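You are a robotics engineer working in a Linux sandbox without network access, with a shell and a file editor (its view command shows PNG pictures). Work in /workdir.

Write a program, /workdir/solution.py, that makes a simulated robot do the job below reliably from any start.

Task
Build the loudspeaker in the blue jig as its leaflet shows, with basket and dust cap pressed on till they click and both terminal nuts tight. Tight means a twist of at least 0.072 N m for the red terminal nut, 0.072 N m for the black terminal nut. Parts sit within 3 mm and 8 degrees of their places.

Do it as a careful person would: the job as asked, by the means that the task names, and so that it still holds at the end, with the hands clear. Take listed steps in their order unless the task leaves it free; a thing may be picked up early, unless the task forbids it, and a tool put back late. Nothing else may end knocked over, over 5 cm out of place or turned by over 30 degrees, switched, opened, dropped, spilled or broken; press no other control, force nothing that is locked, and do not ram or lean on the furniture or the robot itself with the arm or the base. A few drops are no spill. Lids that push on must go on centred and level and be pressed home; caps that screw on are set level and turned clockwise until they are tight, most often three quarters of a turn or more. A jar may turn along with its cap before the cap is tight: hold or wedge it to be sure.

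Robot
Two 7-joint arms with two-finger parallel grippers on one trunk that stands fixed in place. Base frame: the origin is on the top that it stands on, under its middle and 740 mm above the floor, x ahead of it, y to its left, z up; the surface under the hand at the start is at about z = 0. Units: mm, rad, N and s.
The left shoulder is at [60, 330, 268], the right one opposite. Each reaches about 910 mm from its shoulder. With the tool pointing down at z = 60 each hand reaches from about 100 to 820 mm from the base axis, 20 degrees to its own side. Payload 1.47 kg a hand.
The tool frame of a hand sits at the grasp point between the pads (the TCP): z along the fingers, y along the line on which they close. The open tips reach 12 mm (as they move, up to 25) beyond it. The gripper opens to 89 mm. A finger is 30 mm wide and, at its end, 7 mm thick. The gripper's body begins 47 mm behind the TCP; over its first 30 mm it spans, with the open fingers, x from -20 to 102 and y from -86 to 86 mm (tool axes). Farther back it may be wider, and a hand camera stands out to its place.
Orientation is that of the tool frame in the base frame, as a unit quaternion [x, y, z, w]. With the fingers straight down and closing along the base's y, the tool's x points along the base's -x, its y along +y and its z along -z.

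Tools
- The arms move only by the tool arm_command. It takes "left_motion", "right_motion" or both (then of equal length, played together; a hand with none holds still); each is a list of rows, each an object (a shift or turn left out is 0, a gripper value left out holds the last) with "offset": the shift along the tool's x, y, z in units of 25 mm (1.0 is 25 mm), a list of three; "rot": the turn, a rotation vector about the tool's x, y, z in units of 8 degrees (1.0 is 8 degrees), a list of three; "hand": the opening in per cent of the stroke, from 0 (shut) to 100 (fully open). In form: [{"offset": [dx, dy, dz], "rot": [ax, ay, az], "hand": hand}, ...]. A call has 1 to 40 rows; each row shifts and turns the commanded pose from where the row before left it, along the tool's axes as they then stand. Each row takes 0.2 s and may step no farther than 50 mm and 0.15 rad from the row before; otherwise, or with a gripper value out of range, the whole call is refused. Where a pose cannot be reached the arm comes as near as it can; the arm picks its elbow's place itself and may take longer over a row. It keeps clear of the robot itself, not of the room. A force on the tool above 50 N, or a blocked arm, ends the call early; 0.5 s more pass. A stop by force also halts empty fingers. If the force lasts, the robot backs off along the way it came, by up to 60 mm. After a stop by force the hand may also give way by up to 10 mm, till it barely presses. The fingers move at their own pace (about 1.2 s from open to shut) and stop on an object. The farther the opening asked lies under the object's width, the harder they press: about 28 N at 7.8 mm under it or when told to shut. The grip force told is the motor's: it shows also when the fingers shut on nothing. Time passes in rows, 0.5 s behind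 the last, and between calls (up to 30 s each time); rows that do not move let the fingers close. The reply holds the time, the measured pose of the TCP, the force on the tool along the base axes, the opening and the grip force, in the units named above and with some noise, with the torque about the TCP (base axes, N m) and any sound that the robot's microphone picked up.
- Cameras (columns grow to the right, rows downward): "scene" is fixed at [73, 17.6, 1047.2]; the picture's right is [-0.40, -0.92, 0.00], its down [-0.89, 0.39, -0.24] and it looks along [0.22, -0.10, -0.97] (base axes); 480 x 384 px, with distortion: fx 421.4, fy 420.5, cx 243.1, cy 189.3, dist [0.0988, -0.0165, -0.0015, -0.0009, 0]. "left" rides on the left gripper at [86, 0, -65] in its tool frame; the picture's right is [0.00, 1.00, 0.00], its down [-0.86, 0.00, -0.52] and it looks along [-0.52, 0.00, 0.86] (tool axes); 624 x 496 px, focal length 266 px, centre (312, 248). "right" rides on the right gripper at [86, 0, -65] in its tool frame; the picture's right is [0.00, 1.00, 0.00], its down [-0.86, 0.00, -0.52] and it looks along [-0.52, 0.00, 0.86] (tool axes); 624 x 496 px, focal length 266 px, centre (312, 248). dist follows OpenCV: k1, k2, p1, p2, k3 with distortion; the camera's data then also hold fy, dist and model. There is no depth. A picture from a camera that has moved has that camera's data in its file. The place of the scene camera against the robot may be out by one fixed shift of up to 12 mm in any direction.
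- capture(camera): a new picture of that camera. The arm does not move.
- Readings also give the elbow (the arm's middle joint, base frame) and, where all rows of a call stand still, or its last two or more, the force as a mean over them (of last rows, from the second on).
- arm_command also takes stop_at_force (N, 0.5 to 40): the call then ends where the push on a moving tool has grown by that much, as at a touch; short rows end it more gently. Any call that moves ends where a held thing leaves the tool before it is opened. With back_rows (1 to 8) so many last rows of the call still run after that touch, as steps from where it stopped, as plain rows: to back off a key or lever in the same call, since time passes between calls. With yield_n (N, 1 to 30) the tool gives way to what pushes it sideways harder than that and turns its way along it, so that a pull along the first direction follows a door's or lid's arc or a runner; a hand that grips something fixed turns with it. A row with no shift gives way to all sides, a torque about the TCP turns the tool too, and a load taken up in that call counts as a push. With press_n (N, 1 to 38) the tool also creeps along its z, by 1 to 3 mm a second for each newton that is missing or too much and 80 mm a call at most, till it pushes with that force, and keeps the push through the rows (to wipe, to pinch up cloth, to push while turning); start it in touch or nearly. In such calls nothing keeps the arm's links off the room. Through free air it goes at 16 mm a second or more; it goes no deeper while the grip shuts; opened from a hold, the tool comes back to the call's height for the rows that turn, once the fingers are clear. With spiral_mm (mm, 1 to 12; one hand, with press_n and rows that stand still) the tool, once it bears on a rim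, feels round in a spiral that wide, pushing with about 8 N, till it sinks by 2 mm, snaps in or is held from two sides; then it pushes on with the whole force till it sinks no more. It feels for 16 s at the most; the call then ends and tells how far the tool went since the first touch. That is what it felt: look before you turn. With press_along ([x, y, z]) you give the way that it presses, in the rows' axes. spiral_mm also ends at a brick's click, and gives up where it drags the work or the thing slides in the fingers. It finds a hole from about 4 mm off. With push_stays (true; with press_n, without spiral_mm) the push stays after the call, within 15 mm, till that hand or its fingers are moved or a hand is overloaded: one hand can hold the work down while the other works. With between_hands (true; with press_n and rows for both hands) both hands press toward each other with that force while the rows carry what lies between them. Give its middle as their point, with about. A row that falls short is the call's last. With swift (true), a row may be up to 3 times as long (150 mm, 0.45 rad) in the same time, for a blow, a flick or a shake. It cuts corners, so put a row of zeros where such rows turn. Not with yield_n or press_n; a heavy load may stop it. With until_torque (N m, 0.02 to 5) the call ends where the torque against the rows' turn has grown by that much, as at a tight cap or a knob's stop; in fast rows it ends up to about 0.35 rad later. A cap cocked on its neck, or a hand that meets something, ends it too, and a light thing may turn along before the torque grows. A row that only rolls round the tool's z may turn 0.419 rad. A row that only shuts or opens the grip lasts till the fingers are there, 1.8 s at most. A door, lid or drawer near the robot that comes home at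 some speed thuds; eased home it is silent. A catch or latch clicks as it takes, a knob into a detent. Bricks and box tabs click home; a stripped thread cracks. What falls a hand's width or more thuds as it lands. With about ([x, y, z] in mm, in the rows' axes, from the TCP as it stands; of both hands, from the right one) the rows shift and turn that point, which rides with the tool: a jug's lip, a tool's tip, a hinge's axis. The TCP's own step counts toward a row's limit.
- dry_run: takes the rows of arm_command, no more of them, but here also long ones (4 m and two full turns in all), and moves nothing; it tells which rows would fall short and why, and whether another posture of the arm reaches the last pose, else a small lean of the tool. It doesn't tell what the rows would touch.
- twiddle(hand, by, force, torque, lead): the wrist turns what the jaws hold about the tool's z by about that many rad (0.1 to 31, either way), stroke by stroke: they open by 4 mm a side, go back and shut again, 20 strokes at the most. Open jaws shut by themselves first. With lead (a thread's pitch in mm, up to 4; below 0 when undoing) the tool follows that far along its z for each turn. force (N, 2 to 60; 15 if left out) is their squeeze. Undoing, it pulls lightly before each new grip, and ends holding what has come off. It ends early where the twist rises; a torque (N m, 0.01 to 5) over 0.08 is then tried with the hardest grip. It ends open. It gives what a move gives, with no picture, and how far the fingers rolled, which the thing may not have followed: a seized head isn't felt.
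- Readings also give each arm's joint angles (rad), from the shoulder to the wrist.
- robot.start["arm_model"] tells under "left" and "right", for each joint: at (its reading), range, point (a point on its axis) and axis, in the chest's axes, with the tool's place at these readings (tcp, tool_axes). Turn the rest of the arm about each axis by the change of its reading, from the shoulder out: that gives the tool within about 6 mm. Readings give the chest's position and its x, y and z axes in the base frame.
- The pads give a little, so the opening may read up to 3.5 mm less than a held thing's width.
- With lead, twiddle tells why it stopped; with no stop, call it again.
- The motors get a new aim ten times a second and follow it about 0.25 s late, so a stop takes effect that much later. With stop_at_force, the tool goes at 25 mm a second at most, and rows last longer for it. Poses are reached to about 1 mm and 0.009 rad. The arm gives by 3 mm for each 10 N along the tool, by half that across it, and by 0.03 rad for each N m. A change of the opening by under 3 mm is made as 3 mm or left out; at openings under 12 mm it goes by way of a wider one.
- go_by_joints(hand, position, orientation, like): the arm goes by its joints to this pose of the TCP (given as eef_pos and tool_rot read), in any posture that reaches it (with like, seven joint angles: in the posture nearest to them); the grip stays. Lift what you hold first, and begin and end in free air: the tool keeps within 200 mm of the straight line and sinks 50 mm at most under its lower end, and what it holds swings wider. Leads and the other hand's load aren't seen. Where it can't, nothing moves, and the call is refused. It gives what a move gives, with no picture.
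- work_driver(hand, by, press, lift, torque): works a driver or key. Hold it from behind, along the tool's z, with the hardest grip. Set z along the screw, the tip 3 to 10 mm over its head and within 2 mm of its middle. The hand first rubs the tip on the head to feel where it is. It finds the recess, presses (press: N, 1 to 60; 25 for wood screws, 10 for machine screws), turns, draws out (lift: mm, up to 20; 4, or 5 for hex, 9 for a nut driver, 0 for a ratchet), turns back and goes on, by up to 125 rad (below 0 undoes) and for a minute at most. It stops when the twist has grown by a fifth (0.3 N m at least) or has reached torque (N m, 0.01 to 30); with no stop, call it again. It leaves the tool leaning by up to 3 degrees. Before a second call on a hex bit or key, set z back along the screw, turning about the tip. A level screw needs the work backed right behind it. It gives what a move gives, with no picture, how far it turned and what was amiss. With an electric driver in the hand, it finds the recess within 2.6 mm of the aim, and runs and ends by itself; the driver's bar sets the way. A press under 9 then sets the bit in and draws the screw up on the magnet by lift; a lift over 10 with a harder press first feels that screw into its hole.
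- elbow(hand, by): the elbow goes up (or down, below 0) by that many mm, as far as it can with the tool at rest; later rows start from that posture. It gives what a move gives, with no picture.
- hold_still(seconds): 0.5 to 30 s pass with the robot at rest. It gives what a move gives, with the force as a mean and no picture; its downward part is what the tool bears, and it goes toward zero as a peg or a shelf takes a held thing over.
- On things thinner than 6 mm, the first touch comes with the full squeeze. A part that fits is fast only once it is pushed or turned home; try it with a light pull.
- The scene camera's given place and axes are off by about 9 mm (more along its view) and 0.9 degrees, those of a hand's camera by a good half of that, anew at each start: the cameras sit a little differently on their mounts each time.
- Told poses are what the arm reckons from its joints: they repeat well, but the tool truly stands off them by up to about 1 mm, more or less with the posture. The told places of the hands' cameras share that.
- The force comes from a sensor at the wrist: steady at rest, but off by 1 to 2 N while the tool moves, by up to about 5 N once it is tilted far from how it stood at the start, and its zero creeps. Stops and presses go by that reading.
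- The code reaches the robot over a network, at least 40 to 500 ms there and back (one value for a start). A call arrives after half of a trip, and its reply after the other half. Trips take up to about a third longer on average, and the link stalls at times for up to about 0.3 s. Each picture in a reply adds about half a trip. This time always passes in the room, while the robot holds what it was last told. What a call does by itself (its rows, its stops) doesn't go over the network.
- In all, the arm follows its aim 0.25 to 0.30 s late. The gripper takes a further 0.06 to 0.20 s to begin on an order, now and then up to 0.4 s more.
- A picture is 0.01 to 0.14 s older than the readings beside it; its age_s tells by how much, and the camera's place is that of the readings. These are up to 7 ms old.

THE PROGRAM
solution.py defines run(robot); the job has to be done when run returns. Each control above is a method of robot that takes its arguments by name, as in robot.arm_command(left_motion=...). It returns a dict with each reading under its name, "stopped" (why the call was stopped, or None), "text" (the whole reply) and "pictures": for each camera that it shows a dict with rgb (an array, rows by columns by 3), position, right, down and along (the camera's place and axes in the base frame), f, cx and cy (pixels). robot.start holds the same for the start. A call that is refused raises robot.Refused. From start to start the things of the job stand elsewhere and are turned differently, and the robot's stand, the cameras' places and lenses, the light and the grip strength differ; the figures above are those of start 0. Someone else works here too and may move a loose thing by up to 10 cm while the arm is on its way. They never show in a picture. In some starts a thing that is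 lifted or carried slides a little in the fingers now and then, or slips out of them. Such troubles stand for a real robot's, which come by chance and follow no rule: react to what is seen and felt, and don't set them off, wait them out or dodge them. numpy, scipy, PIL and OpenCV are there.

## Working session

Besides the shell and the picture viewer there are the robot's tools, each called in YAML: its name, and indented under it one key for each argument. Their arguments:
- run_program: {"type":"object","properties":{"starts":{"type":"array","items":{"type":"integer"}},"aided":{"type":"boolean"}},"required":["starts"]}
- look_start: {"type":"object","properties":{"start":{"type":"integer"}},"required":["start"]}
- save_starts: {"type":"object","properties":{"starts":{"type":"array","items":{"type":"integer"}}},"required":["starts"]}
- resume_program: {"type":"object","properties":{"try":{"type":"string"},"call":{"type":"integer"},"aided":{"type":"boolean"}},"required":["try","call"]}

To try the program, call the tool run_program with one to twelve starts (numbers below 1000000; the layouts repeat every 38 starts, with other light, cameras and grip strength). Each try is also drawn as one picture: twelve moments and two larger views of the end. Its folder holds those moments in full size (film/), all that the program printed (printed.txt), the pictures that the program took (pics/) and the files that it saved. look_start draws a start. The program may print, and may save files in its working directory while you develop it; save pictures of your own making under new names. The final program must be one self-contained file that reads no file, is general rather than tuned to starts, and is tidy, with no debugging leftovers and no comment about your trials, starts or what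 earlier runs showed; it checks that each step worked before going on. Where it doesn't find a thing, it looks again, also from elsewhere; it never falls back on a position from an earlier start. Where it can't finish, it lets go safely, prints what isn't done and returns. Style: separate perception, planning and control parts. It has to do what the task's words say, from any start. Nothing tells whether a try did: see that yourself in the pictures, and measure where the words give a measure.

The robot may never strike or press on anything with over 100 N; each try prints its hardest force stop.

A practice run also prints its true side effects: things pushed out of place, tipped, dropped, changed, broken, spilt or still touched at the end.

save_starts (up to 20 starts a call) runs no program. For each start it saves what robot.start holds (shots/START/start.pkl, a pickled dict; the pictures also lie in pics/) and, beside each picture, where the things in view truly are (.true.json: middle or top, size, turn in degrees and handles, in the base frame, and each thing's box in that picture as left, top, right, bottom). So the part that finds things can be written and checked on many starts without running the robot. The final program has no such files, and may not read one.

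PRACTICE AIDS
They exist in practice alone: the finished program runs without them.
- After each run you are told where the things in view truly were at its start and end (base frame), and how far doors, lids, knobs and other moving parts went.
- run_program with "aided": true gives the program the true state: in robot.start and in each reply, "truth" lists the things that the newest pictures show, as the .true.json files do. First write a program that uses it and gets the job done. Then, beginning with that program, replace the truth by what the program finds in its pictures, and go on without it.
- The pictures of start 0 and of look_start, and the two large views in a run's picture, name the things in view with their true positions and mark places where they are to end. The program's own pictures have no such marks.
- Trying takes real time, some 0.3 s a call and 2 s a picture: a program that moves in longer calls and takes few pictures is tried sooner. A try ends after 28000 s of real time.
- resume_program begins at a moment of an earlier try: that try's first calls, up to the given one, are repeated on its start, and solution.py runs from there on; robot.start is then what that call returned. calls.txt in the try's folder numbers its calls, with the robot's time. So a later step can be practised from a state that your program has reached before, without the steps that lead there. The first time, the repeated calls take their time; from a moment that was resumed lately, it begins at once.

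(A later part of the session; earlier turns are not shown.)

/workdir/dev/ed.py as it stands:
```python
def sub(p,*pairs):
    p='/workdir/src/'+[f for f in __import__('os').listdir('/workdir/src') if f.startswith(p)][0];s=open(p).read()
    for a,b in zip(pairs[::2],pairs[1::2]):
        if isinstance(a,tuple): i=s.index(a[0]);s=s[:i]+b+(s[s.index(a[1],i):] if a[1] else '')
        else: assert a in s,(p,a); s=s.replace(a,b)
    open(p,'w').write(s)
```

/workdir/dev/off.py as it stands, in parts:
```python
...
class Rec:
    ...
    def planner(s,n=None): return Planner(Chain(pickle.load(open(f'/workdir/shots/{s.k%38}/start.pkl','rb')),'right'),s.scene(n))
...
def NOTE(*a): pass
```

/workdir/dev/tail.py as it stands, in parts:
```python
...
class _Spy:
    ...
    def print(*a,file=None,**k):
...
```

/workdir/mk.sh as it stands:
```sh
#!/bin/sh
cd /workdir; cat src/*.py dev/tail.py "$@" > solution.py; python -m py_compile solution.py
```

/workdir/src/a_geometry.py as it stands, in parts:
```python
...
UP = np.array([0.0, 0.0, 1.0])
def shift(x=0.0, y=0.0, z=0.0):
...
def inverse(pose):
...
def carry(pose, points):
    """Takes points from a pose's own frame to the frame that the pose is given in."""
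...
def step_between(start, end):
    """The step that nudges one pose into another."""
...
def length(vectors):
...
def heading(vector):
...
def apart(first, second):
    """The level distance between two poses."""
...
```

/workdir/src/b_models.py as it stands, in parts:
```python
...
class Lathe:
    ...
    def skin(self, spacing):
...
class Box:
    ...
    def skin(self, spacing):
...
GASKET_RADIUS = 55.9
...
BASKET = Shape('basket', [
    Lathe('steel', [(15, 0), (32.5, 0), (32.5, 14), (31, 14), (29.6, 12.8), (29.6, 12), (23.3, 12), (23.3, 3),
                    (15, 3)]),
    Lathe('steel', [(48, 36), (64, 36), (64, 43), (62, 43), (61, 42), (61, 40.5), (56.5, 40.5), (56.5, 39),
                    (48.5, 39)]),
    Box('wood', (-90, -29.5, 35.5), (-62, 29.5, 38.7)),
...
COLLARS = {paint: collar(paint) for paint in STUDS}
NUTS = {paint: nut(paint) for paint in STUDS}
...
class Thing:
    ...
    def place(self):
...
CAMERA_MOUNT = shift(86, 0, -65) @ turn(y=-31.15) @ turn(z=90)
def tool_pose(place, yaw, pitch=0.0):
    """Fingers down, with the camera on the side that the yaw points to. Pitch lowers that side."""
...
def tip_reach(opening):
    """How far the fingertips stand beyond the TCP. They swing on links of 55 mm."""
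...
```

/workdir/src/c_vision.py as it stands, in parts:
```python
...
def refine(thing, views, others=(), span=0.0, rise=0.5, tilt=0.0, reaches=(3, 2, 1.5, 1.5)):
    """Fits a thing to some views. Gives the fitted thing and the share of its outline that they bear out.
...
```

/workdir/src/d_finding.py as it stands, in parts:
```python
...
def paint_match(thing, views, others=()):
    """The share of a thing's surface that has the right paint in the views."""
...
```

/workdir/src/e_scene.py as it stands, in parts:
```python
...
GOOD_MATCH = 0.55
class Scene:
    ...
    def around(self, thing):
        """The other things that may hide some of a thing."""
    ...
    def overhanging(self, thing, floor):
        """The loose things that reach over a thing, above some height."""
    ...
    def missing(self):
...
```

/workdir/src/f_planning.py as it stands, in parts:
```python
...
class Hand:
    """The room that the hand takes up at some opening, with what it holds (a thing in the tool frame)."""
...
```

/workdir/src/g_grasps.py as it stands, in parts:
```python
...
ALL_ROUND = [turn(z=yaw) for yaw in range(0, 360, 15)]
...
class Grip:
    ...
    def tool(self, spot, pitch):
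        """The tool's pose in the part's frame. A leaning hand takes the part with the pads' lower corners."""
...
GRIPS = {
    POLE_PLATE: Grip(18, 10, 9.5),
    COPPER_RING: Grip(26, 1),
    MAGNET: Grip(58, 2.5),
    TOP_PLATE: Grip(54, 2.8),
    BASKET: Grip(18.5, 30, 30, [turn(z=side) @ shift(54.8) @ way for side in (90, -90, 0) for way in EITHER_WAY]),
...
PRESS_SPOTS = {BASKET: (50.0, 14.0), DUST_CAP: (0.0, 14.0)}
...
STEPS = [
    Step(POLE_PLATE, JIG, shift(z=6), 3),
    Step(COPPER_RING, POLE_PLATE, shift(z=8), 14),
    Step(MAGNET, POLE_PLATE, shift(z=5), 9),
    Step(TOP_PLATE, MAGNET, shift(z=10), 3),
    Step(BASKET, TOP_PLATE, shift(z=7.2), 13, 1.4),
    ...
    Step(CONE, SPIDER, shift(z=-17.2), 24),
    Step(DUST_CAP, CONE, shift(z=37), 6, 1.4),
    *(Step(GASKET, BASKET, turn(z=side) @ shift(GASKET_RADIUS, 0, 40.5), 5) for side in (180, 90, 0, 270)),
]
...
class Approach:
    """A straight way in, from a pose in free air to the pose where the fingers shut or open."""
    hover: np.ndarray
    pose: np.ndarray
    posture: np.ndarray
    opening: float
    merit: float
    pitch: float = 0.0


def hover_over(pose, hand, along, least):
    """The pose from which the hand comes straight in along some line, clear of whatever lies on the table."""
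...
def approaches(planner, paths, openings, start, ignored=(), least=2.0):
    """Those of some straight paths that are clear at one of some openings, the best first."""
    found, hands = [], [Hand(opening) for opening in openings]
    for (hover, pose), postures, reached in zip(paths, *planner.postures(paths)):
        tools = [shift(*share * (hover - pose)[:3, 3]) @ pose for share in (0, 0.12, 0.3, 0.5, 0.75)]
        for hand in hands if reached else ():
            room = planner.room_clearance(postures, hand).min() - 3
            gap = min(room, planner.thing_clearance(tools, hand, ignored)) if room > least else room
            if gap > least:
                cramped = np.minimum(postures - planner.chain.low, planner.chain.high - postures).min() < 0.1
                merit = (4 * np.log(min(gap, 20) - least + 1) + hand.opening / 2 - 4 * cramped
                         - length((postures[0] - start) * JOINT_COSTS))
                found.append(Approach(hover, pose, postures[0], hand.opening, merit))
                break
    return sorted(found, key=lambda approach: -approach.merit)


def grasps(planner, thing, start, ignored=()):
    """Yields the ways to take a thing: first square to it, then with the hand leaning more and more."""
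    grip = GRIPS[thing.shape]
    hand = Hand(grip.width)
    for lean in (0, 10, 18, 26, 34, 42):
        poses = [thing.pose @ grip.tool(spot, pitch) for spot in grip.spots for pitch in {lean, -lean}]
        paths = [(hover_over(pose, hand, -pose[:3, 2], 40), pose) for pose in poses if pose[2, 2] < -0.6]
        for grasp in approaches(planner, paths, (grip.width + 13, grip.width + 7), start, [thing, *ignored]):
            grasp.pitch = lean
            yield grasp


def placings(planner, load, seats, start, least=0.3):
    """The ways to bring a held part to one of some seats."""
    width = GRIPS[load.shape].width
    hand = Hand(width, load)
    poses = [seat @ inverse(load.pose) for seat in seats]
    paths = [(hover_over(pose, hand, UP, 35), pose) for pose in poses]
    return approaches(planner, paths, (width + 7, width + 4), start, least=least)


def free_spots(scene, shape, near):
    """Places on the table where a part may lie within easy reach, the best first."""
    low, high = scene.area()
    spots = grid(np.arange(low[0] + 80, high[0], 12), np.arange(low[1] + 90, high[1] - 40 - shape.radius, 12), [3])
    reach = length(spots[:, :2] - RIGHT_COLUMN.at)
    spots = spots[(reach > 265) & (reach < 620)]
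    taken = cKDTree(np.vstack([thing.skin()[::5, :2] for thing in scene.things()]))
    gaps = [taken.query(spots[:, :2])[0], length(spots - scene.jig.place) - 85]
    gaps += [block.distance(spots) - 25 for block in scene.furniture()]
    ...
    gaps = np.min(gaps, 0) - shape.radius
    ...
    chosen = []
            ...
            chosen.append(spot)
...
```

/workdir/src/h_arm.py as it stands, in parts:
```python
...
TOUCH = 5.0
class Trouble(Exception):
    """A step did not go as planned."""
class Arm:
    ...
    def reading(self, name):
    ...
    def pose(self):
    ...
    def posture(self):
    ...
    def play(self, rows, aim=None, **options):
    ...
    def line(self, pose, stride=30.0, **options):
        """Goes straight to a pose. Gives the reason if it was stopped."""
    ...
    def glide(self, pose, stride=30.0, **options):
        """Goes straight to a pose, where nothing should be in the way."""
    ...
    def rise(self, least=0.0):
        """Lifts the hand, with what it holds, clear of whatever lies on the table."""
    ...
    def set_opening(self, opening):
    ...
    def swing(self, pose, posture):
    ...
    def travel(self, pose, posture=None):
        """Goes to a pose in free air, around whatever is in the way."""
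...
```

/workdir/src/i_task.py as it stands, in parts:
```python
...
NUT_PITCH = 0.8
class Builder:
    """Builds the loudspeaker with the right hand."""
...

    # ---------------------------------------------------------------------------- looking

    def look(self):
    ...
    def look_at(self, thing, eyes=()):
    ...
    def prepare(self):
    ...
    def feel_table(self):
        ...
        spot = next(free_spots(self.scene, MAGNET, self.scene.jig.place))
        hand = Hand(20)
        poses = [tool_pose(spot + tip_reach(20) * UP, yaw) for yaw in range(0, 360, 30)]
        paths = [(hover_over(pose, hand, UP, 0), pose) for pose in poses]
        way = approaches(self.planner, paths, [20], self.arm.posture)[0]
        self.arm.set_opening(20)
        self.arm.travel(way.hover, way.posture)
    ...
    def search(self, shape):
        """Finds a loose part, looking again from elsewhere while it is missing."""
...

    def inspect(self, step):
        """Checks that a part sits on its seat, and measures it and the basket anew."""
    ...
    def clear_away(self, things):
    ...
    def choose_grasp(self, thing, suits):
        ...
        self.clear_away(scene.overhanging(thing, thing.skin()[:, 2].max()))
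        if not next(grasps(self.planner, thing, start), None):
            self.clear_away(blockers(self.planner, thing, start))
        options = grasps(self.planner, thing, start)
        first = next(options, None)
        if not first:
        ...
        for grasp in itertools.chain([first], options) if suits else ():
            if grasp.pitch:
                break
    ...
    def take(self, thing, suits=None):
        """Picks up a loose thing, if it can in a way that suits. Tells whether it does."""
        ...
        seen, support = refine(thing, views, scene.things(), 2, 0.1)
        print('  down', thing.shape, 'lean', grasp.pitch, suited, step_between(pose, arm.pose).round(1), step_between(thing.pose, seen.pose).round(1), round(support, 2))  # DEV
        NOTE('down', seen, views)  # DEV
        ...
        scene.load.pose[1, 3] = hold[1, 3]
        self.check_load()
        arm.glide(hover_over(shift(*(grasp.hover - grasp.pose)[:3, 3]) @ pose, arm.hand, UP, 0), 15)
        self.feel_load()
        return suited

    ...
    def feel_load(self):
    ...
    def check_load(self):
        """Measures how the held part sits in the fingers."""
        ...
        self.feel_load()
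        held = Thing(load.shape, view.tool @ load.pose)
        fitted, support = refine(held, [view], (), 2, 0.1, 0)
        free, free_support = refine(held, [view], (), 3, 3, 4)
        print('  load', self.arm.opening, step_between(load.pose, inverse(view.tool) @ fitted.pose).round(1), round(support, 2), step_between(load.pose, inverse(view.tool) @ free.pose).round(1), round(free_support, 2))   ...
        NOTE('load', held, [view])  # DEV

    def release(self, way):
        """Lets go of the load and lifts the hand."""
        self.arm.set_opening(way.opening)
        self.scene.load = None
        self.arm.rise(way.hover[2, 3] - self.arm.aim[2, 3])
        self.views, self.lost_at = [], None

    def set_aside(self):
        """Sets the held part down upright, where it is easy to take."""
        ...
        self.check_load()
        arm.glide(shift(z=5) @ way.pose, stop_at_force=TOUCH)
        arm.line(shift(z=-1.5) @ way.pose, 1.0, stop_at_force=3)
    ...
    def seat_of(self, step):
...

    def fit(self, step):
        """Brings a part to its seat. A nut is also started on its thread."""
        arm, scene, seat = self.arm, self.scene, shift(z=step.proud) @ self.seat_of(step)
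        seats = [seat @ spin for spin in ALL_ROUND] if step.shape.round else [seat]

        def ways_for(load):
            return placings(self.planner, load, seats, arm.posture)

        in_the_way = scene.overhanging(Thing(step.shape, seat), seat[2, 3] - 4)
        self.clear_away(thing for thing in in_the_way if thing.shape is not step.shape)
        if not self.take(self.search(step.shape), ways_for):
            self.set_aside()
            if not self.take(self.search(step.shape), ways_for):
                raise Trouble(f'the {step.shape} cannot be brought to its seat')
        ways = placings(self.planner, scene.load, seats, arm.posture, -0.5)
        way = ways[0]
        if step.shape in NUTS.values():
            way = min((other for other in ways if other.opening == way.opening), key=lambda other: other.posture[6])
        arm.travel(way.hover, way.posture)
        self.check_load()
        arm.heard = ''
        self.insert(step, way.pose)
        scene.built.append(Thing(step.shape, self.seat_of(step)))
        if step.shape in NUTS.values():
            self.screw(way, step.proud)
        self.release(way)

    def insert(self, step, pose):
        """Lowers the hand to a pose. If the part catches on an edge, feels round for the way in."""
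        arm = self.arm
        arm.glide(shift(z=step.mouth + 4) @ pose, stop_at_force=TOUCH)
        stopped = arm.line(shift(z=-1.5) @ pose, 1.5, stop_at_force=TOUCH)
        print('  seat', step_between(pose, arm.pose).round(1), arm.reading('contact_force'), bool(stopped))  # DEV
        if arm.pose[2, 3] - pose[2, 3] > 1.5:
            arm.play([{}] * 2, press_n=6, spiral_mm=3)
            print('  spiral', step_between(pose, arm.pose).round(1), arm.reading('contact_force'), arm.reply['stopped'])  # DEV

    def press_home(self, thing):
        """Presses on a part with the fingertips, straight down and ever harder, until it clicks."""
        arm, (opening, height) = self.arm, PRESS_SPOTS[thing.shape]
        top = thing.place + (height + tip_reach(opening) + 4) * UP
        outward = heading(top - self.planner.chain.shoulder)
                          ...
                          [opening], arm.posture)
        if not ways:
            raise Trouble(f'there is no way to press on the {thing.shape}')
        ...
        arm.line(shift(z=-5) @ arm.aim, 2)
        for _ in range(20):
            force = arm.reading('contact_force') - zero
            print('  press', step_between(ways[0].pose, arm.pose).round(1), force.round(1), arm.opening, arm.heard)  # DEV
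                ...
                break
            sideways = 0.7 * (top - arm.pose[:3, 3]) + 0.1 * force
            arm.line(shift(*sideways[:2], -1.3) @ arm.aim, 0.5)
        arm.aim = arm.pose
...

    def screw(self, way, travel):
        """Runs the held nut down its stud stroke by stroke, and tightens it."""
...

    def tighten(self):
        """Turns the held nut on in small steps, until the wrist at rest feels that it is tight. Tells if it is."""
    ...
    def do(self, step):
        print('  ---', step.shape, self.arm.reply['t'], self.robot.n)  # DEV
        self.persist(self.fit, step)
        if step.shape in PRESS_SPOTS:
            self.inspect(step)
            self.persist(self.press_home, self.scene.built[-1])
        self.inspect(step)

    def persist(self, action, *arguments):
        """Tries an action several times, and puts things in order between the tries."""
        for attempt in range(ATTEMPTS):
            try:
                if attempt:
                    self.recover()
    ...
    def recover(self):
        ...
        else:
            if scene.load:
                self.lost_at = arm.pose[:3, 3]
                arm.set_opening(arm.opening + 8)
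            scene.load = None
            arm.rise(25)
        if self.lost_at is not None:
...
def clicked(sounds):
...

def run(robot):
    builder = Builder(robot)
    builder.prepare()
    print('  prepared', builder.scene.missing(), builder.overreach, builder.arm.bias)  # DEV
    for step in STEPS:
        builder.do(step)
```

```bash
cd /workdir && ./pr 021 | tail -22
```

```text
press [0.4 0.3 -4.1 0.1 0 -0.1] [-0.1 -0.3 1.3] 0.0 
press [0.3 0.3 -4.2 0 -0.1 -0.1] [0.5 -0.6 4.3] 0.0 
press [0.3 0.2 -4.2 0 -0.1 -0.1] [-0.5 1.1 6.2] 0.0 
press [0.4 0.1 -4.2 0.2 -0.2 -0.1] [-1.3 0.6 8.5] 0.0 
press [0.5 0.2 -4.2 0.1 -0.2 -0.1] [-1.9 -0.1 12.6] 0.0 
press [0.6 0.2 -4.3 0.1 -0.2 -0.1] [-2.7 -0.2 14.8] 0.0 
press [0.6 0.3 -4.3 0.2 -0.4 -0.1] [-1.8 -1 16.2] 0.0 
press [0.8 0.1 -4.3 0.2 -0.4 0.1] [-2.6 0.8 18.1] 0.0 
press [0.7 0.1 -4.3 0.2 -0.5 -0.1] [-1.5 0.4 19.8] 0.0 
press [0.7 0.2 -4.4 0.3 -0.8 -0.1] [-0.7 -0.1 21.2] 0.0 
press [0.6 0.1 -4.4 0.4 -0.8 -0.1] [-1.3 0.9 24.6] 0.0 
press [0.8 0.3 -4.4 0.2 -0.9 -0.1] [-2.4 -1.6 27.3] 0.0 
press [0.7 0.2 -4.4 0.4 -1 -0.1] [-1.1 -0.2 27.9] 0.0 
press [0.6 0.2 -4.4 0.3 -1.2 -0.1] [-0.6 -0.4 30.1] 0.0 
press [0.7 0.4 -4.4 0.3 -1.2 -0.1] [-1 -0.8 32.3] 0.0 
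press [0.6 0.2 -4.5 0.4 -1.4 -0.1] [-0.5 0.3 33.1] 0.0 
press [0.7 0.2 -4.5 0.4 -1.4 -0.1] [-2.4 0.3 37.7] 0.0 
press [0.6 0.3 -4.5 0.5 -1.5 -0.1] [-1.9 -0.6 38.9] 0.0 
press [0.7 0.4 -4.5 0.5 -1.5 -0.1] [-2.4 -0.7 41.3] 0.0 
the dust cap did not click
```

```bash
cd /workdir && python - <<'E'
exec(open('dev/ed.py').read())
sub('g_',"shift(z=37), 6, 1.4","shift(z=37.3), 6, 1.0","shift(GASKET_RADIUS, 0, 40.5), 5)","shift(GASKET_RADIUS, 0, 40.2), 5)",
("def grasps(planner","def placings("),'''def grasps(planner, thing, start, ignored=(), least=2.0):
    """Yields the ways to take a thing: first square to it, then with the hand leaning more and more."""
    grip = GRIPS[thing.shape]
    hand = Hand(grip.width)
    for lean in (0, 10, 18, 26, 34, 42):
        poses = [thing.pose @ grip.tool(spot, pitch) for spot in grip.spots for pitch in {lean, -lean}]
        paths = [(hover_over(pose, hand, -pose[:3, 2], 40), pose) for pose in poses if pose[2, 2] < -0.6]
        found = approaches(planner, paths, (grip.width + 13, grip.width + 7), start, [thing, *ignored], least)
        for grasp in found:
            ahead = carry(inverse(grasp.pose), thing.place)[0]
            grasp.lean, grasp.merit = lean, grasp.merit - max(ahead, -2 * ahead) / 8
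        yield from sorted(found, key=lambda grasp: -grasp.merit)


def blockers(planner, thing, start):
    """The neighbours that have to be moved before a thing can be taken."""
    near = [other for other in planner.scene.loose if other is not thing and other.shape in GRIPS
            and apart(other.pose, thing.pose) < other.shape.radius + thing.shape.radius + 50
            and any(grasps(planner, other, start))]
    groups = (group for count in (1, 2) for group in itertools.combinations(near, count))
    return next((group for group in groups if any(grasps(planner, thing, start, group))), ())


''',"    pitch: float = 0.0\n","    lean: float = 0.0\n",
"    found, hands = [], [Hand(opening) for opening in openings]\n","    found, hands, paths = [], [Hand(opening) for opening in openings], np.reshape(paths, (-1, 2, 4, 4))\n",
"def free_spots(",'''def reaches_down(planner, tips, yaws, opening, start, ignored=(), least=2.0):
    """The ways to bring the empty hand's fingertips straight down to a point, at one of some yaws."""
    hand, poses = Hand(opening), [tool_pose(tips + tip_reach(opening) * UP, yaw) for yaw in yaws]
    paths = [(hover_over(pose, hand, UP, 20), pose) for pose in poses]
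    return approaches(planner, paths, [opening], start, ignored, least)


def free_spots(''')
sub('i_',("        hand = Hand(20)\n","        self.arm.set_opening(20)"),"        way = reaches_down(self.planner, spot, range(0, 360, 30), 20, self.arm.posture)[0]\n",
("    def inspect(self","    # ------------------------------------------------------------------"),'''    def inspect(self, step, proud):
        """Checks that the last part sits on its seat, or so far above it. Measures it and the basket anew."""
        scene, thing = self.scene, self.scene.built[-1]
        views = [self.look()]
        for _ in range(3):
            views += self.look_at(thing, [view.eye for view in views])
            for basket in [part for part in scene.built[:-1] if part.shape is BASKET]:
                fitted, support = refine(basket, views, scene.around(basket), 3, 1, 1)
                basket.pose = fitted.pose if support > GOOD_MATCH else basket.pose
                print('  basket', step_between(scene.jig.pose, fitted.pose).round(1), round(support, 2))  # DEV
            thing.pose = shift(z=proud) @ self.seat_of(step)
            fitted, support = refine(thing, views, scene.around(thing), 3, 2, 2, (5, 3, 2, 1.5, 1.5))
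            misses = fitted.skin() - thing.skin()
            print('  built', thing.shape, step_between(thing.pose, fitted.pose).round(1), round(length(misses[:, :2]).mean(), 1), round(misses[:, 2].max(), 1), round(support, 2), round(paint_match(thing, views, scene.around(thing)), 2))  # DEV
            NOTE('built', fitted, views, scene.around(thing))  # DEV
            if support > 0.45 and length(misses[:, :2]).mean() < 2.5 and misses[:, 2].max() < 2.5:
                thing.pose = fitted.pose
                return True
        thing.pose = fitted.pose
        return False

''',
("        if not next(grasps(self.planner, thing, start), None):","        first = next(options"),'''        if not any(grasps(self.planner, thing, start)):
            self.clear_away(blockers(self.planner, thing, start))
        options = itertools.chain(grasps(self.planner, thing, start), grasps(self.planner, thing, start, least=0.0))
''',"if grasp.pitch:","if grasp.lean:","grasp.pitch, suited","grasp.lean, suited",
("        held = Thing(load.shape, view.tool @ load.pose)","    def release("),'''        held = Thing(load.shape, view.tool @ load.pose)
        level, support = refine(held, [view], (), 0, 0.1, 0, (2, 1.5, 1.5))
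        free, free_support = refine(held, [view], (), 6, 3, 4, (8, 5, 3, 2, 1.5, 1.5))
        print('  load', self.arm.opening, step_between(load.pose, inverse(view.tool) @ level.pose).round(1), round(support, 2), step_between(load.pose, inverse(view.tool) @ free.pose).round(1), round(free_support, 2))  # DEV
        NOTE('load', held, [view])  # DEV
        if free_support > GOOD_MATCH and (free_support > support + 0.3 or apart(level.pose, held.pose) > 1.2):
            print(f'the {load.shape} has slid in the fingers')
            load.pose = inverse(view.tool) @ free.pose

''',"""        self.check_load()
        arm.glide(hover_over(""","""        self.feel_load()
        arm.glide(hover_over(""",
("    def fit(self","    def press_home("),'''    def fit(self, step):
        """Brings a part to its seat."""
        arm, scene, seat = self.arm, self.scene, shift(z=step.proud) @ self.seat_of(step)
        seats = [seat @ spin for spin in ALL_ROUND] if step.shape.round else [seat]

        def ways_for(load, least=0.3):
            return placings(self.planner, load, seats, arm.posture, least)

        in_the_way = scene.overhanging(Thing(step.shape, seat), seat[2, 3] - 4)
        self.clear_away(thing for thing in in_the_way if thing.shape is not step.shape)
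        if not self.take(self.search(step.shape), ways_for):
            self.set_aside()
            self.take(self.search(step.shape), ways_for)
        way = self.bring(lambda: ways_for(scene.load, -0.5))
        arm.heard = ''
        self.insert(step, way.pose)
        self.release(way)
        scene.built.append(Thing(step.shape, seat))
        if not self.inspect(step, 0 if step.shape in COLLARS.values() or clicked(arm.heard) else step.proud):
            scene.loose.insert(0, scene.built.pop())
            raise Trouble(f'the {step.shape} does not sit right')

    def insert(self, step, pose):
        """Lowers the hand to a pose. If the part catches on an edge, feels round for the way in."""
        arm = self.arm
        arm.glide(shift(z=step.mouth + 5) @ pose, stop_at_force=TOUCH)
        stopped = arm.line(shift(z=-1.5) @ pose, 1.5, stop_at_force=TOUCH)
        print('  seat', step_between(pose, arm.pose).round(1), arm.reading('contact_force'), bool(stopped))  # DEV
        if arm.pose[2, 3] - pose[2, 3] > 1.5:
            arm.play([{}] * 2, press_n=6, spiral_mm=3)
            print('  spiral', step_between(pose, arm.pose).round(1), arm.reading('contact_force'), arm.reply['stopped'])  # DEV
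        if arm.pose[2, 3] - pose[2, 3] > 2.5:
            raise Trouble(f'the {step.shape} does not go in')

''',
("        top = thing.place + (height","        if not ways:"),'''        outward = heading(thing.place - self.planner.chain.shoulder)
        ways = reaches_down(self.planner, thing.place + (height + 4) * UP, outward + np.array([0, 25, -25, 180]),
                            opening, arm.posture)
''',"(top - arm.pose[:3, 3])","(ways[0].pose - arm.pose)[:3, 3]","for _ in range(20):\n            force","for _ in range(25):\n            force","-1.3) @ arm.aim","-1.5) @ arm.aim",
("    def screw(self","    def tighten("),'''    def screw_down(self, step):
        """Runs a nut down its stud stroke by stroke, and tightens it."""
        arm, nut, grip = self.arm, self.scene.built[-1], GRIPS[step.shape]
        seat = self.seat_of(step)[:3, 3]
        tips = np.r_[(seat + nut.place)[:2] / 2, seat[2] + grip.height + self.overreach]
        ways = reaches_down(self.planner, tips, range(0, 360, 15), grip.width + 7, arm.posture, [nut], 1.0)
        if not ways:
            raise Trouble(f'there is no way to turn the {nut.shape}')
        way = min(ways, key=lambda way: way.posture[6])
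        sweep = min(270.0, np.degrees(self.planner.chain.high[6] - way.posture[6]) - 5)
        stroke = [{'rot': [0, 0, sweep / 30 / 8], 'offset': [0, 0, 1.0 / 30 / 25]}] * 30
        arm.set_opening(way.opening)
        arm.travel(way.hover, way.posture)
        snug = False
        for count in range(20):
            arm.glide(shift(z=max(nut.place[2] - seat[2], 0)) @ way.pose, stop_at_force=TOUCH)
            arm.set_opening(0)
            if abs(arm.opening - grip.width) > 3:
                raise Trouble(f'the fingers missed the {nut.shape}')
            tight = snug and self.tighten()
            snug = not snug and arm.play(stroke, until_torque=0.06, **({'press_n': 3} if count % 10 == 0 else {}))
            print('  stroke', round(sweep), step_between(way.pose, arm.pose).round(1), arm.reading('contact_force'), arm.reading('torque')[2], bool(snug), arm.heard)  # DEV
            nut.pose = shift(z=-NUT_PITCH * sweep / 360) @ nut.pose
            arm.set_opening(grip.width + 4.5)
            arm.rise(14)
            if tight:
                return
            arm.set_opening(way.opening)
            arm.swing(way.hover, way.posture)
        raise Trouble(f'the {nut.shape} does not get tight')

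''',
("        self.persist(self.fit, step)","    def persist("),'''        self.persist(self.fit, step)
        if step.shape in PRESS_SPOTS:
            self.persist(self.press_home, self.scene.built[-1])
        elif step.shape in NUTS.values():
            self.persist(self.screw_down, step)
        else:
            return
        if not self.inspect(step, 0):
            raise Trouble(f'the {step.shape} is not home')

''',
("            if scene.load:\n                self.lost_at = arm","            scene.load = None\n            arm.rise(25)"),'''            if scene.load:
                self.lost_at = arm.pose[:3, 3]
            if arm.reading('finger_force') > 5:
                arm.set_opening(arm.opening + 5)
''',
("    def set_aside(self","        arm.glide(shift(z=5) @ way.pose"),'''    def bring(self, find_ways):
        """Takes the load to the start of a way in, allowing for any slide in the fingers. Gives that way."""
        for _ in range(4):
            hold, way = self.scene.load.pose, next(iter(find_ways()), None)
            if not way:
                break
            self.arm.travel(way.hover, way.posture)
            self.check_load()
            if self.scene.load.pose is hold:
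                return way
        raise Trouble(f'there is no way to put the {self.scene.load.shape} in its place')

    def set_aside(self):
        """Sets the held part down upright, where it is easy to take."""
        arm, load = self.arm, self.scene.load
        spots = list(itertools.islice(free_spots(self.scene, load.shape, arm.pose[:3, 3]), 8))
        way = self.bring(lambda: (way for spot in spots for way in placings(
            self.planner, load, [shift(*spot) @ spin for spin in ALL_ROUND], arm.posture, 4)))
''',
("def run(robot):",None),'''def run(robot):
    builder, left_to_do = Builder(robot), list(STEPS)
    try:
        builder.prepare()
        print('  prepared', builder.scene.missing(), builder.overreach, builder.arm.bias, step_between(CAMERA_MOUNT, builder.camera.mount).round(1))  # DEV
        while left_to_do:
            builder.do(left_to_do[0])
            left_to_do.pop(0)
        print('The loudspeaker is built.')
    except Trouble as trouble:
        print(f'Stopped: {trouble}. Not done:', ', '.join(step.shape.name for step in left_to_do))
''')
E
./mk.sh
```

```text
(no output)
```

run_program:
  starts: [0,2,3,5,6,7]

```text
start 0: the program ran to its end; ended at 930 s after 623 calls; force stops 0; side effects: none; picture: runs/022_start0/film.png
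truly, at the start (base frame, mm): pole plate middle [240.0, 29.0, 11.0], turned 51.0 degrees; copper ring middle [498.0, -86.0, 3.0], turned 72.0 degrees; ring magnet middle [448.0, 63.0, 6.0], turned -177.0 degrees; top plate middle [176.0, -175.0, 6.0], turned 107.0 degrees; black terminal collar middle [285.0, -262.0, 4.0], turned 87.0 degrees; yellow spider middle [190.0, -253.0, 4.0], turned 1.0 degrees; speaker cone middle [349.0, -366.0, 24.0], turned 25.0 degrees; gasket segment middle [363.0, -472.0, 5.0], turned 7.0 degrees; gasket segment middle [237.0, -354.0, 5.0], turned 70.0 degrees; gasket segment middle [227.0, -429.0, 5.0], turned -1.0 degrees; gasket segment middle [348.0, -262.0, 5.0], turned -176.0 degrees; speaker basket middle [402.0, 196.0, 29.0], turned -84.0 degrees; red terminal nut middle [330.0, -52.0, 6.0], turned 47.0 degrees; black terminal nut middle [271.0, -211.0, 6.0], turned -49.0 degrees; dust cap middle [260.0, -47.0, 7.0], turned -137.0 degrees; cone stand middle [490.0, -380.0, 12.0], turned -90.0 degrees
truly, at the end (base frame, mm): pole plate middle [385.0, -135.0, 17.0], turned 66.0 degrees; copper ring middle [385.0, -135.0, 17.0], turned 42.0 degrees; ring magnet middle [385.0, -136.0, 17.0], turned 167.0 degrees; top plate middle [385.0, -136.0, 26.0], turned 35.0 degrees; black terminal collar middle [307.0, -154.0, 71.0], turned 150.0 degrees; yellow spider middle [190.0, -253.0, 4.0], turned 1.0 degrees; speaker cone middle [353.0, -368.0, 24.0], turned 25.0 degrees; gasket segment middle [363.0, -472.0, 5.0], turned 7.0 degrees; gasket segment middle [237.0, -354.0, 5.0], turned 70.0 degrees; gasket segment middle [227.0, -429.0, 5.0], turned -1.0 degrees; gasket segment middle [348.0, -262.0, 5.0], turned -176.0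 degrees; speaker basket middle [372.0, -136.0, 57.0], turned -90.0 degrees; red terminal nut middle [330.0, -52.0, 6.0], turned 47.0 degrees; dust cap middle [260.0, -47.0, 7.0], turned -137.0 degrees; two-way speaker leaflet middle [639.0, 590.0, 133.0], turned -90.0 degrees; damping block middle [490.0, 470.0, 15.0], turned -90.0 degrees
trouble: stopped in row 6 (right hand): the held thing left the tool; the commanded pose is now the measured one
trouble: stopped in row 6 (right hand): the held thing left the tool; the commanded pose is now the measured one
trouble: stopped in row 6 (right hand): the held thing left the tool; the commanded pose is now the measured one
trouble: stopped in row 6 (right hand): the held thing left the tool; the commanded pose is now the measured one
trouble: the red collar was not found
trouble: the red collar was not found
trouble: the red collar was not found
Stopped: too many tries failed. Not done: red collar, red nut, black nut, spider, cone, dust cap, gasket segment, gasket segment, gasket segment, gasket segment
cpu 96

start 2: the program ran to its end; ended at 393 s after 233 calls; force stops 0; side effects: none; picture: runs/022_start2/film.png
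truly, at the start (base frame, mm): pole plate middle [156.0, -130.0, 11.0], turned 93.0 degrees; copper ring middle [471.0, -254.0, 3.0], turned 30.0 degrees; ring magnet middle [127.0, -21.0, 6.0], turned -160.0 degrees; top plate middle [459.0, -385.0, 6.0], turned 89.0 degrees; red terminal collar middle [386.0, -428.0, 4.0], turned -14.0 degrees; black terminal collar middle [496.0, -295.0, 4.0], turned -169.0 degrees; yellow spider middle [274.0, -399.0, 4.0], turned -90.0 degrees; speaker cone middle [439.0, -534.0, 24.0], turned 0.0 degrees; gasket segment middle [284.0, -493.0, 5.0], turned -179.0 degrees; gasket segment middle [198.0, -276.0, 5.0], turned 144.0 degrees; gasket segment middle [310.0, -548.0, 5.0], turned -9.0 degrees; speaker basket middle [448.0, 29.0, 29.0], turned 170.0 degrees; red terminal nut middle [239.0, -147.0, 6.0], turned 157.0 degrees; black terminal nut middle [510.0, -203.0, 6.0], turned -145.0 degrees; dust cap middle [347.0, -358.0, 7.0], turned -137.0 degrees; cone stand middle [490.0, -480.0, 12.0], turned -90.0 degrees
truly, at the end (base frame, mm): pole plate middle [385.0, -236.0, 17.0], turned 79.0 degrees; copper ring middle [386.0, -235.0, 17.0], turned 46.0 degrees; ring magnet middle [385.0, -236.0, 17.0], turned 143.0 degrees; top plate middle [384.0, -237.0, 28.0], turned 69.0 degrees; red terminal collar middle [386.0, -428.0, 4.0], turned -14.0 degrees; black terminal collar middle [496.0, -295.0, 4.0], turned -169.0 degrees; yellow spider middle [274.0, -399.0, 4.0], turned -90.0 degrees; speaker cone middle [439.0, -534.0, 24.0], turned 0.0 degrees; gasket segment middle [284.0, -493.0, 5.0], turned -179.0 degrees; gasket segment middle [198.0, -276.0, 5.0], turned 144.0 degrees; gasket segment middle [310.0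, -548.0, 5.0], turned -9.0 degrees; speaker basket middle [374.0, -237.0, 60.0], turned -96.0 degrees; red terminal nut middle [239.0, -147.0, 6.0], turned 157.0 degrees; black terminal nut middle [510.0, -203.0, 6.0], turned -145.0 degrees; dust cap middle [347.0, -358.0, 7.0], turned -137.0 degrees; loudspeaker leaflet middle [639.0, -235.0, 133.0], turned -90.0 degrees
the basket has slid in the fingers
Stopped: the basket is not home. Not done: basket, black collar, red collar, red nut, black nut, spider, cone, dust cap, gasket segment, gasket segment, gasket segment, gasket segment
cpu 39

start 3: the program ran to its end; ended at 841 s after 458 calls; force stops 0; side effects: none; picture: runs/022_start3/film.png
truly, at the start (base frame, mm): pole plate middle [262.0, -225.0, 11.0], turned -46.0 degrees; ring magnet middle [402.0, -173.0, 6.0], turned -122.0 degrees; top plate middle [198.0, -317.0, 6.0], turned -75.0 degrees; red terminal collar middle [402.0, -577.0, 4.0], turned 74.0 degrees; black terminal collar middle [514.0, -458.0, 4.0], turned 92.0 degrees; yellow spider middle [435.0, -475.0, 4.0], turned -117.0 degrees; speaker cone middle [166.0, -551.0, 24.0], turned -38.0 degrees; gasket segment middle [425.0, -670.0, 5.0], turned 157.0 degrees; gasket segment middle [217.0, -609.0, 5.0], turned 117.0 degrees; gasket segment middle [458.0, -409.0, 5.0], turned -178.0 degrees; gasket segment middle [320.0, -560.0, 5.0], turned -69.0 degrees; speaker basket middle [341.0, -4.0, 29.0], turned -100.0 degrees; red terminal nut middle [172.0, -423.0, 6.0], turned 150.0 degrees; black terminal nut middle [332.0, -417.0, 6.0], turned 169.0 degrees; dust cap middle [500.0, -272.0, 7.0], turned -30.0 degrees; brass thumb nut middle [330.0, 105.0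, 6.0], turned -90.0 degrees
truly, at the end (base frame, mm): pole plate middle [385.0, -335.0, 17.0], turned -77.0 degrees; copper ring middle [385.0, -335.0, 17.0], turned 23.0 degrees; ring magnet middle [384.0, -335.0, 17.0], turned -152.0 degrees; top plate middle [384.0, -336.0, 26.0], turned -76.0 degrees; red terminal collar middle [306.0, -317.0, 71.0], turned 180.0 degrees; black terminal collar middle [305.0, -353.0, 71.0], turned -178.0 degrees; yellow spider middle [435.0, -475.0, 4.0], turned -117.0 degrees; speaker cone middle [166.0, -551.0, 24.0], turned -38.0 degrees; gasket segment middle [425.0, -670.0, 5.0], turned 157.0 degrees; gasket segment middle [217.0, -609.0, 5.0], turned 117.0 degrees; gasket segment middle [458.0, -409.0, 5.0], turned -178.0 degrees; gasket segment middle [320.0, -560.0, 5.0], turned -69.0 degrees; speaker basket middle [371.0, -336.0, 57.0], turned -90.0 degrees; red terminal nut middle [306.0, -317.0, 81.0], turned 56.0 degrees; black terminal nut middle [332.0, -417.0, 6.0], turned 169.0 degrees; dust cap middle [500.0, -272.0, 7.0], turned -30.0 degrees
trouble: stopped in row 4 (right hand): the held thing left the tool; the commanded pose is now the measured one
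trouble: the black nut is not between the fingers
trouble: the black nut is not between the fingers
trouble: the black nut is not between the fingers
Stopped: too many tries failed. Not done: black nut, spider, cone, dust cap, gasket segment, gasket segment, gasket segment, gasket segment
cpu 65

start 5: the program ran to its end; ended at 475 s after 283 calls; force stops 0; side effects: none; picture: runs/022_start5/film.png
truly, at the start (base frame, mm): copper ring middle [214.0, 58.0, 3.0], turned -111.0 degrees; ring magnet middle [222.0, 133.0, 6.0], turned -25.0 degrees; top plate middle [187.0, -19.0, 6.0], turned -166.0 degrees; red terminal collar middle [362.0, -348.0, 4.0], turned 131.0 degrees; black terminal collar middle [255.0, -119.0, 4.0], turned 124.0 degrees; yellow spider middle [413.0, -259.0, 4.0], turned -91.0 degrees; speaker cone middle [391.0, -226.0, 25.0], turned -67.0 degrees; gasket segment middle [167.0, -161.0, 5.0], turned 162.0 degrees; gasket segment middle [467.0, -42.0, 5.0], turned 122.0 degrees; gasket segment middle [213.0, -428.0, 5.0], turned 119.0 degrees; gasket segment middle [280.0, -292.0, 5.0], turned -96.0 degrees; speaker basket middle [355.0, 145.0, 29.0], turned -169.0 degrees; red terminal nut middle [334.0, -395.0, 6.0], turned 1.0 degrees; black terminal nut middle [343.0, -42.0, 6.0], turned 162.0 degrees; dust cap middle [255.0, -63.0, 7.0], turned 173.0 degrees; loudspeaker leaflet middle [641.0, -74.0, 133.0], turned -89.0 degrees
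truly, at the end (base frame, mm): pole plate middle [385.0, -134.0, 17.0], turned 81.0 degrees; copper ring middle [386.0, -134.0, 17.0], turned -126.0 degrees; ring magnet middle [385.0, -134.0, 17.0], turned -130.0 degrees; top plate middle [385.0, -134.0, 26.0], turned 99.0 degrees; red terminal collar middle [362.0, -348.0, 4.0], turned 131.0 degrees; black terminal collar middle [255.0, -119.0, 4.0], turned 124.0 degrees; yellow spider middle [413.0, -259.0, 4.0], turned -91.0 degrees; speaker cone middle [173.0, 16.0, 24.0], turned -84.0 degrees; gasket segment middle [167.0, -161.0, 5.0], turned 162.0 degrees; gasket segment middle [467.0, -42.0, 5.0], turned 122.0 degrees; gasket segment middle [213.0, -428.0, 5.0], turned 119.0 degrees; gasket segment middle [280.0, -292.0, 5.0], turned -96.0 degrees; speaker basket middle [355.0, 145.0, 29.0], turned -169.0 degrees; red terminal nut middle [334.0, -395.0, 6.0], turned 1.0 degrees; black terminal nut middle [343.0, -42.0, 6.0], turned 162.0 degrees; dust cap middle [255.0, -63.0, 7.0], turned 173.0 degrees
trouble: stopped (right hand): the held thing left the tool; the commanded pose is now the measured one
trouble: the top plate was not found
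trouble: the hand fell short
Stopped: too many tries failed. Not done: top plate, basket, black collar, red collar, red nut, black nut, spider, cone, dust cap, gasket segment, gasket segment, gasket segment, gasket segment
cpu 53

start 6: the program ran to its end; ended at 450 s after 218 calls; force stops 0; side effects: none; picture: runs/022_start6/film.png
truly, at the start (base frame, mm): pole plate middle [102.0, -186.0, 11.0], turned 176.0 degrees; copper ring middle [420.0, -256.0, 3.0], turned -15.0 degrees; ring magnet middle [234.0, -180.0, 6.0], turned 10.0 degrees; top plate middle [289.0, -9.0, 6.0], turned -140.0 degrees; red terminal collar middle [243.0, -268.0, 4.0], turned -72.0 degrees; black terminal collar middle [379.0, -622.0, 4.0], turned -137.0 degrees; yellow spider middle [109.0, -648.0, 4.0], turned -39.0 degrees; speaker cone middle [71.0, -515.0, 24.0], turned -55.0 degrees; gasket segment middle [250.0, -587.0, 5.0], turned -57.0 degrees; gasket segment middle [567.0, -679.0, 5.0], turned -53.0 degrees; gasket segment middle [166.0, -487.0, 5.0], turned -102.0 degrees; gasket segment middle [421.0, -328.0, 5.0], turned 54.0 degrees; speaker basket middle [397.0, -157.0, 29.0], turned -91.0 degrees; red terminal nut middle [181.0, -329.0, 6.0], turned -46.0 degrees; black terminal nut middle [364.0, -517.0, 6.0], turned 43.0 degrees; dust cap middle [316.0, -634.0, 7.0], turned -104.0 degrees
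truly, at the end (base frame, mm): pole plate middle [288.0, -382.0, 19.0], turned 12.0 degrees; copper ring middle [420.0, -256.0, 3.0], turned -15.0 degrees; ring magnet middle [234.0, -180.0, 6.0], turned 10.0 degrees; top plate middle [289.0, -9.0, 6.0], turned -140.0 degrees; red terminal collar middle [243.0, -268.0, 4.0], turned -72.0 degrees; black terminal collar middle [379.0, -622.0, 4.0], turned -137.0 degrees; yellow spider middle [109.0, -648.0, 4.0], turned -39.0 degrees; speaker cone middle [71.0, -515.0, 24.0], turned -55.0 degrees; gasket segment middle [250.0, -587.0, 5.0], turned -57.0 degrees; gasket segment middle [567.0, -679.0, 5.0], turned -53.0 degrees; gasket segment middle [166.0, -487.0, 5.0], turned -102.0 degrees; gasket segment middle [421.0, -328.0, 5.0], turned 54.0 degrees; speaker basket middle [397.0, -157.0, 29.0], turned -91.0 degrees; red terminal nut middle [181.0, -329.0, 6.0], turned -46.0 degrees; black terminal nut middle [364.0, -517.0, 6.0], turned 43.0 degrees; dust cap middle [316.0, -634.0, 7.0], turned -104.0 degrees
trouble: the pole plate does not sit right
trouble: the pole plate does not sit right
trouble: the pole plate does not sit right
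Stopped: too many tries failed. Not done: pole plate, copper ring, ring magnet, top plate, basket, black collar, red collar, red nut, black nut, spider, cone, dust cap, gasket segment, gasket segment, gasket segment, gasket segment
cpu 82

start 7: the program ran to its end; ended at 1316 s after 724 calls; force stops 0; side effects: none; picture: runs/022_start7/film.png
truly, at the start (base frame, mm): pole plate middle [244.0, -74.0, 11.0], turned -89.0 degrees; copper ring middle [227.0, -142.0, 3.0], turned -74.0 degrees; ring magnet middle [263.0, 134.0, 6.0], turned -148.0 degrees; top plate middle [94.0, -234.0, 6.0], turned 48.0 degrees; red terminal collar middle [174.0, -428.0, 4.0], turned 73.0 degrees; black terminal collar middle [431.0, -112.0, 4.0], turned 64.0 degrees; yellow spider middle [165.0, -361.0, 4.0], turned -87.0 degrees; speaker cone middle [314.0, -352.0, 24.0], turned 79.0 degrees; gasket segment middle [433.0, -318.0, 5.0], turned 61.0 degrees; gasket segment middle [203.0, -264.0, 5.0], turned -75.0 degrees; gasket segment middle [351.0, -368.0, 5.0], turned -123.0 degrees; speaker basket middle [413.0, 40.0, 29.0], turned -92.0 degrees; red terminal nut middle [340.0, -81.0, 6.0], turned -70.0 degrees; black terminal nut middle [409.0, -227.0, 6.0], turned -127.0 degrees; dust cap middle [149.0, -68.0, 7.0], turned 96.0 degrees; loudspeaker leaflet middle [589.0, -185.0, 133.0], turned -90.0 degrees
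truly, at the end (base frame, mm): pole plate middle [335.0, -184.0, 17.0], turned -119.0 degrees; copper ring middle [336.0, -184.0, 17.0], turned -148.0 degrees; ring magnet middle [336.0, -185.0, 17.0], turned 99.0 degrees; red terminal collar middle [258.0, -166.0, 71.0], turned -31.0 degrees; black terminal collar middle [258.0, -202.0, 71.0], turned -30.0 degrees; speaker cone middle [336.0, -185.0, 47.0], turned 110.0 degrees; gasket segment middle [336.0, -134.0, 73.0], turned 0.0 degrees; gasket segment middle [286.0, -184.0, 73.0], turned 90.0 degrees; gasket segment middle [48.0, -463.0, 5.0], turned -24.0 degrees; gasket segment middle [351.0, -368.0, 5.0], turned -123.0 degrees; speaker basket middle [323.0, -185.0, 57.0], turned -90.0 degrees; red terminal nut middle [258.0, -166.0, 81.0], turned -60.0 degrees; black terminal nut middle [257.0, -202.0, 81.0], turned 168.0 degrees; dust cap middle [336.0, -185.0, 66.0], turned 51.0 degrees; loudspeaker leaflet middle [589.0, -185.0, 133.0], turned -90.0 degrees; two-way speaker leaflet middle [588.0, 540.0, 133.0], turned -90.0 degrees
the top plate has slid in the fingers
trouble: stopped in row 3 (right hand): the held thing left the tool; the commanded pose is now the measured one
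trouble: something has moved at the red collar
trouble: there is no way to take the gasket segment
trouble: there is no way to take the gasket segment
trouble: there is no way to take the gasket segment
Stopped: too many tries failed. Not done: gasket segment, gasket segment
cpu 99
```

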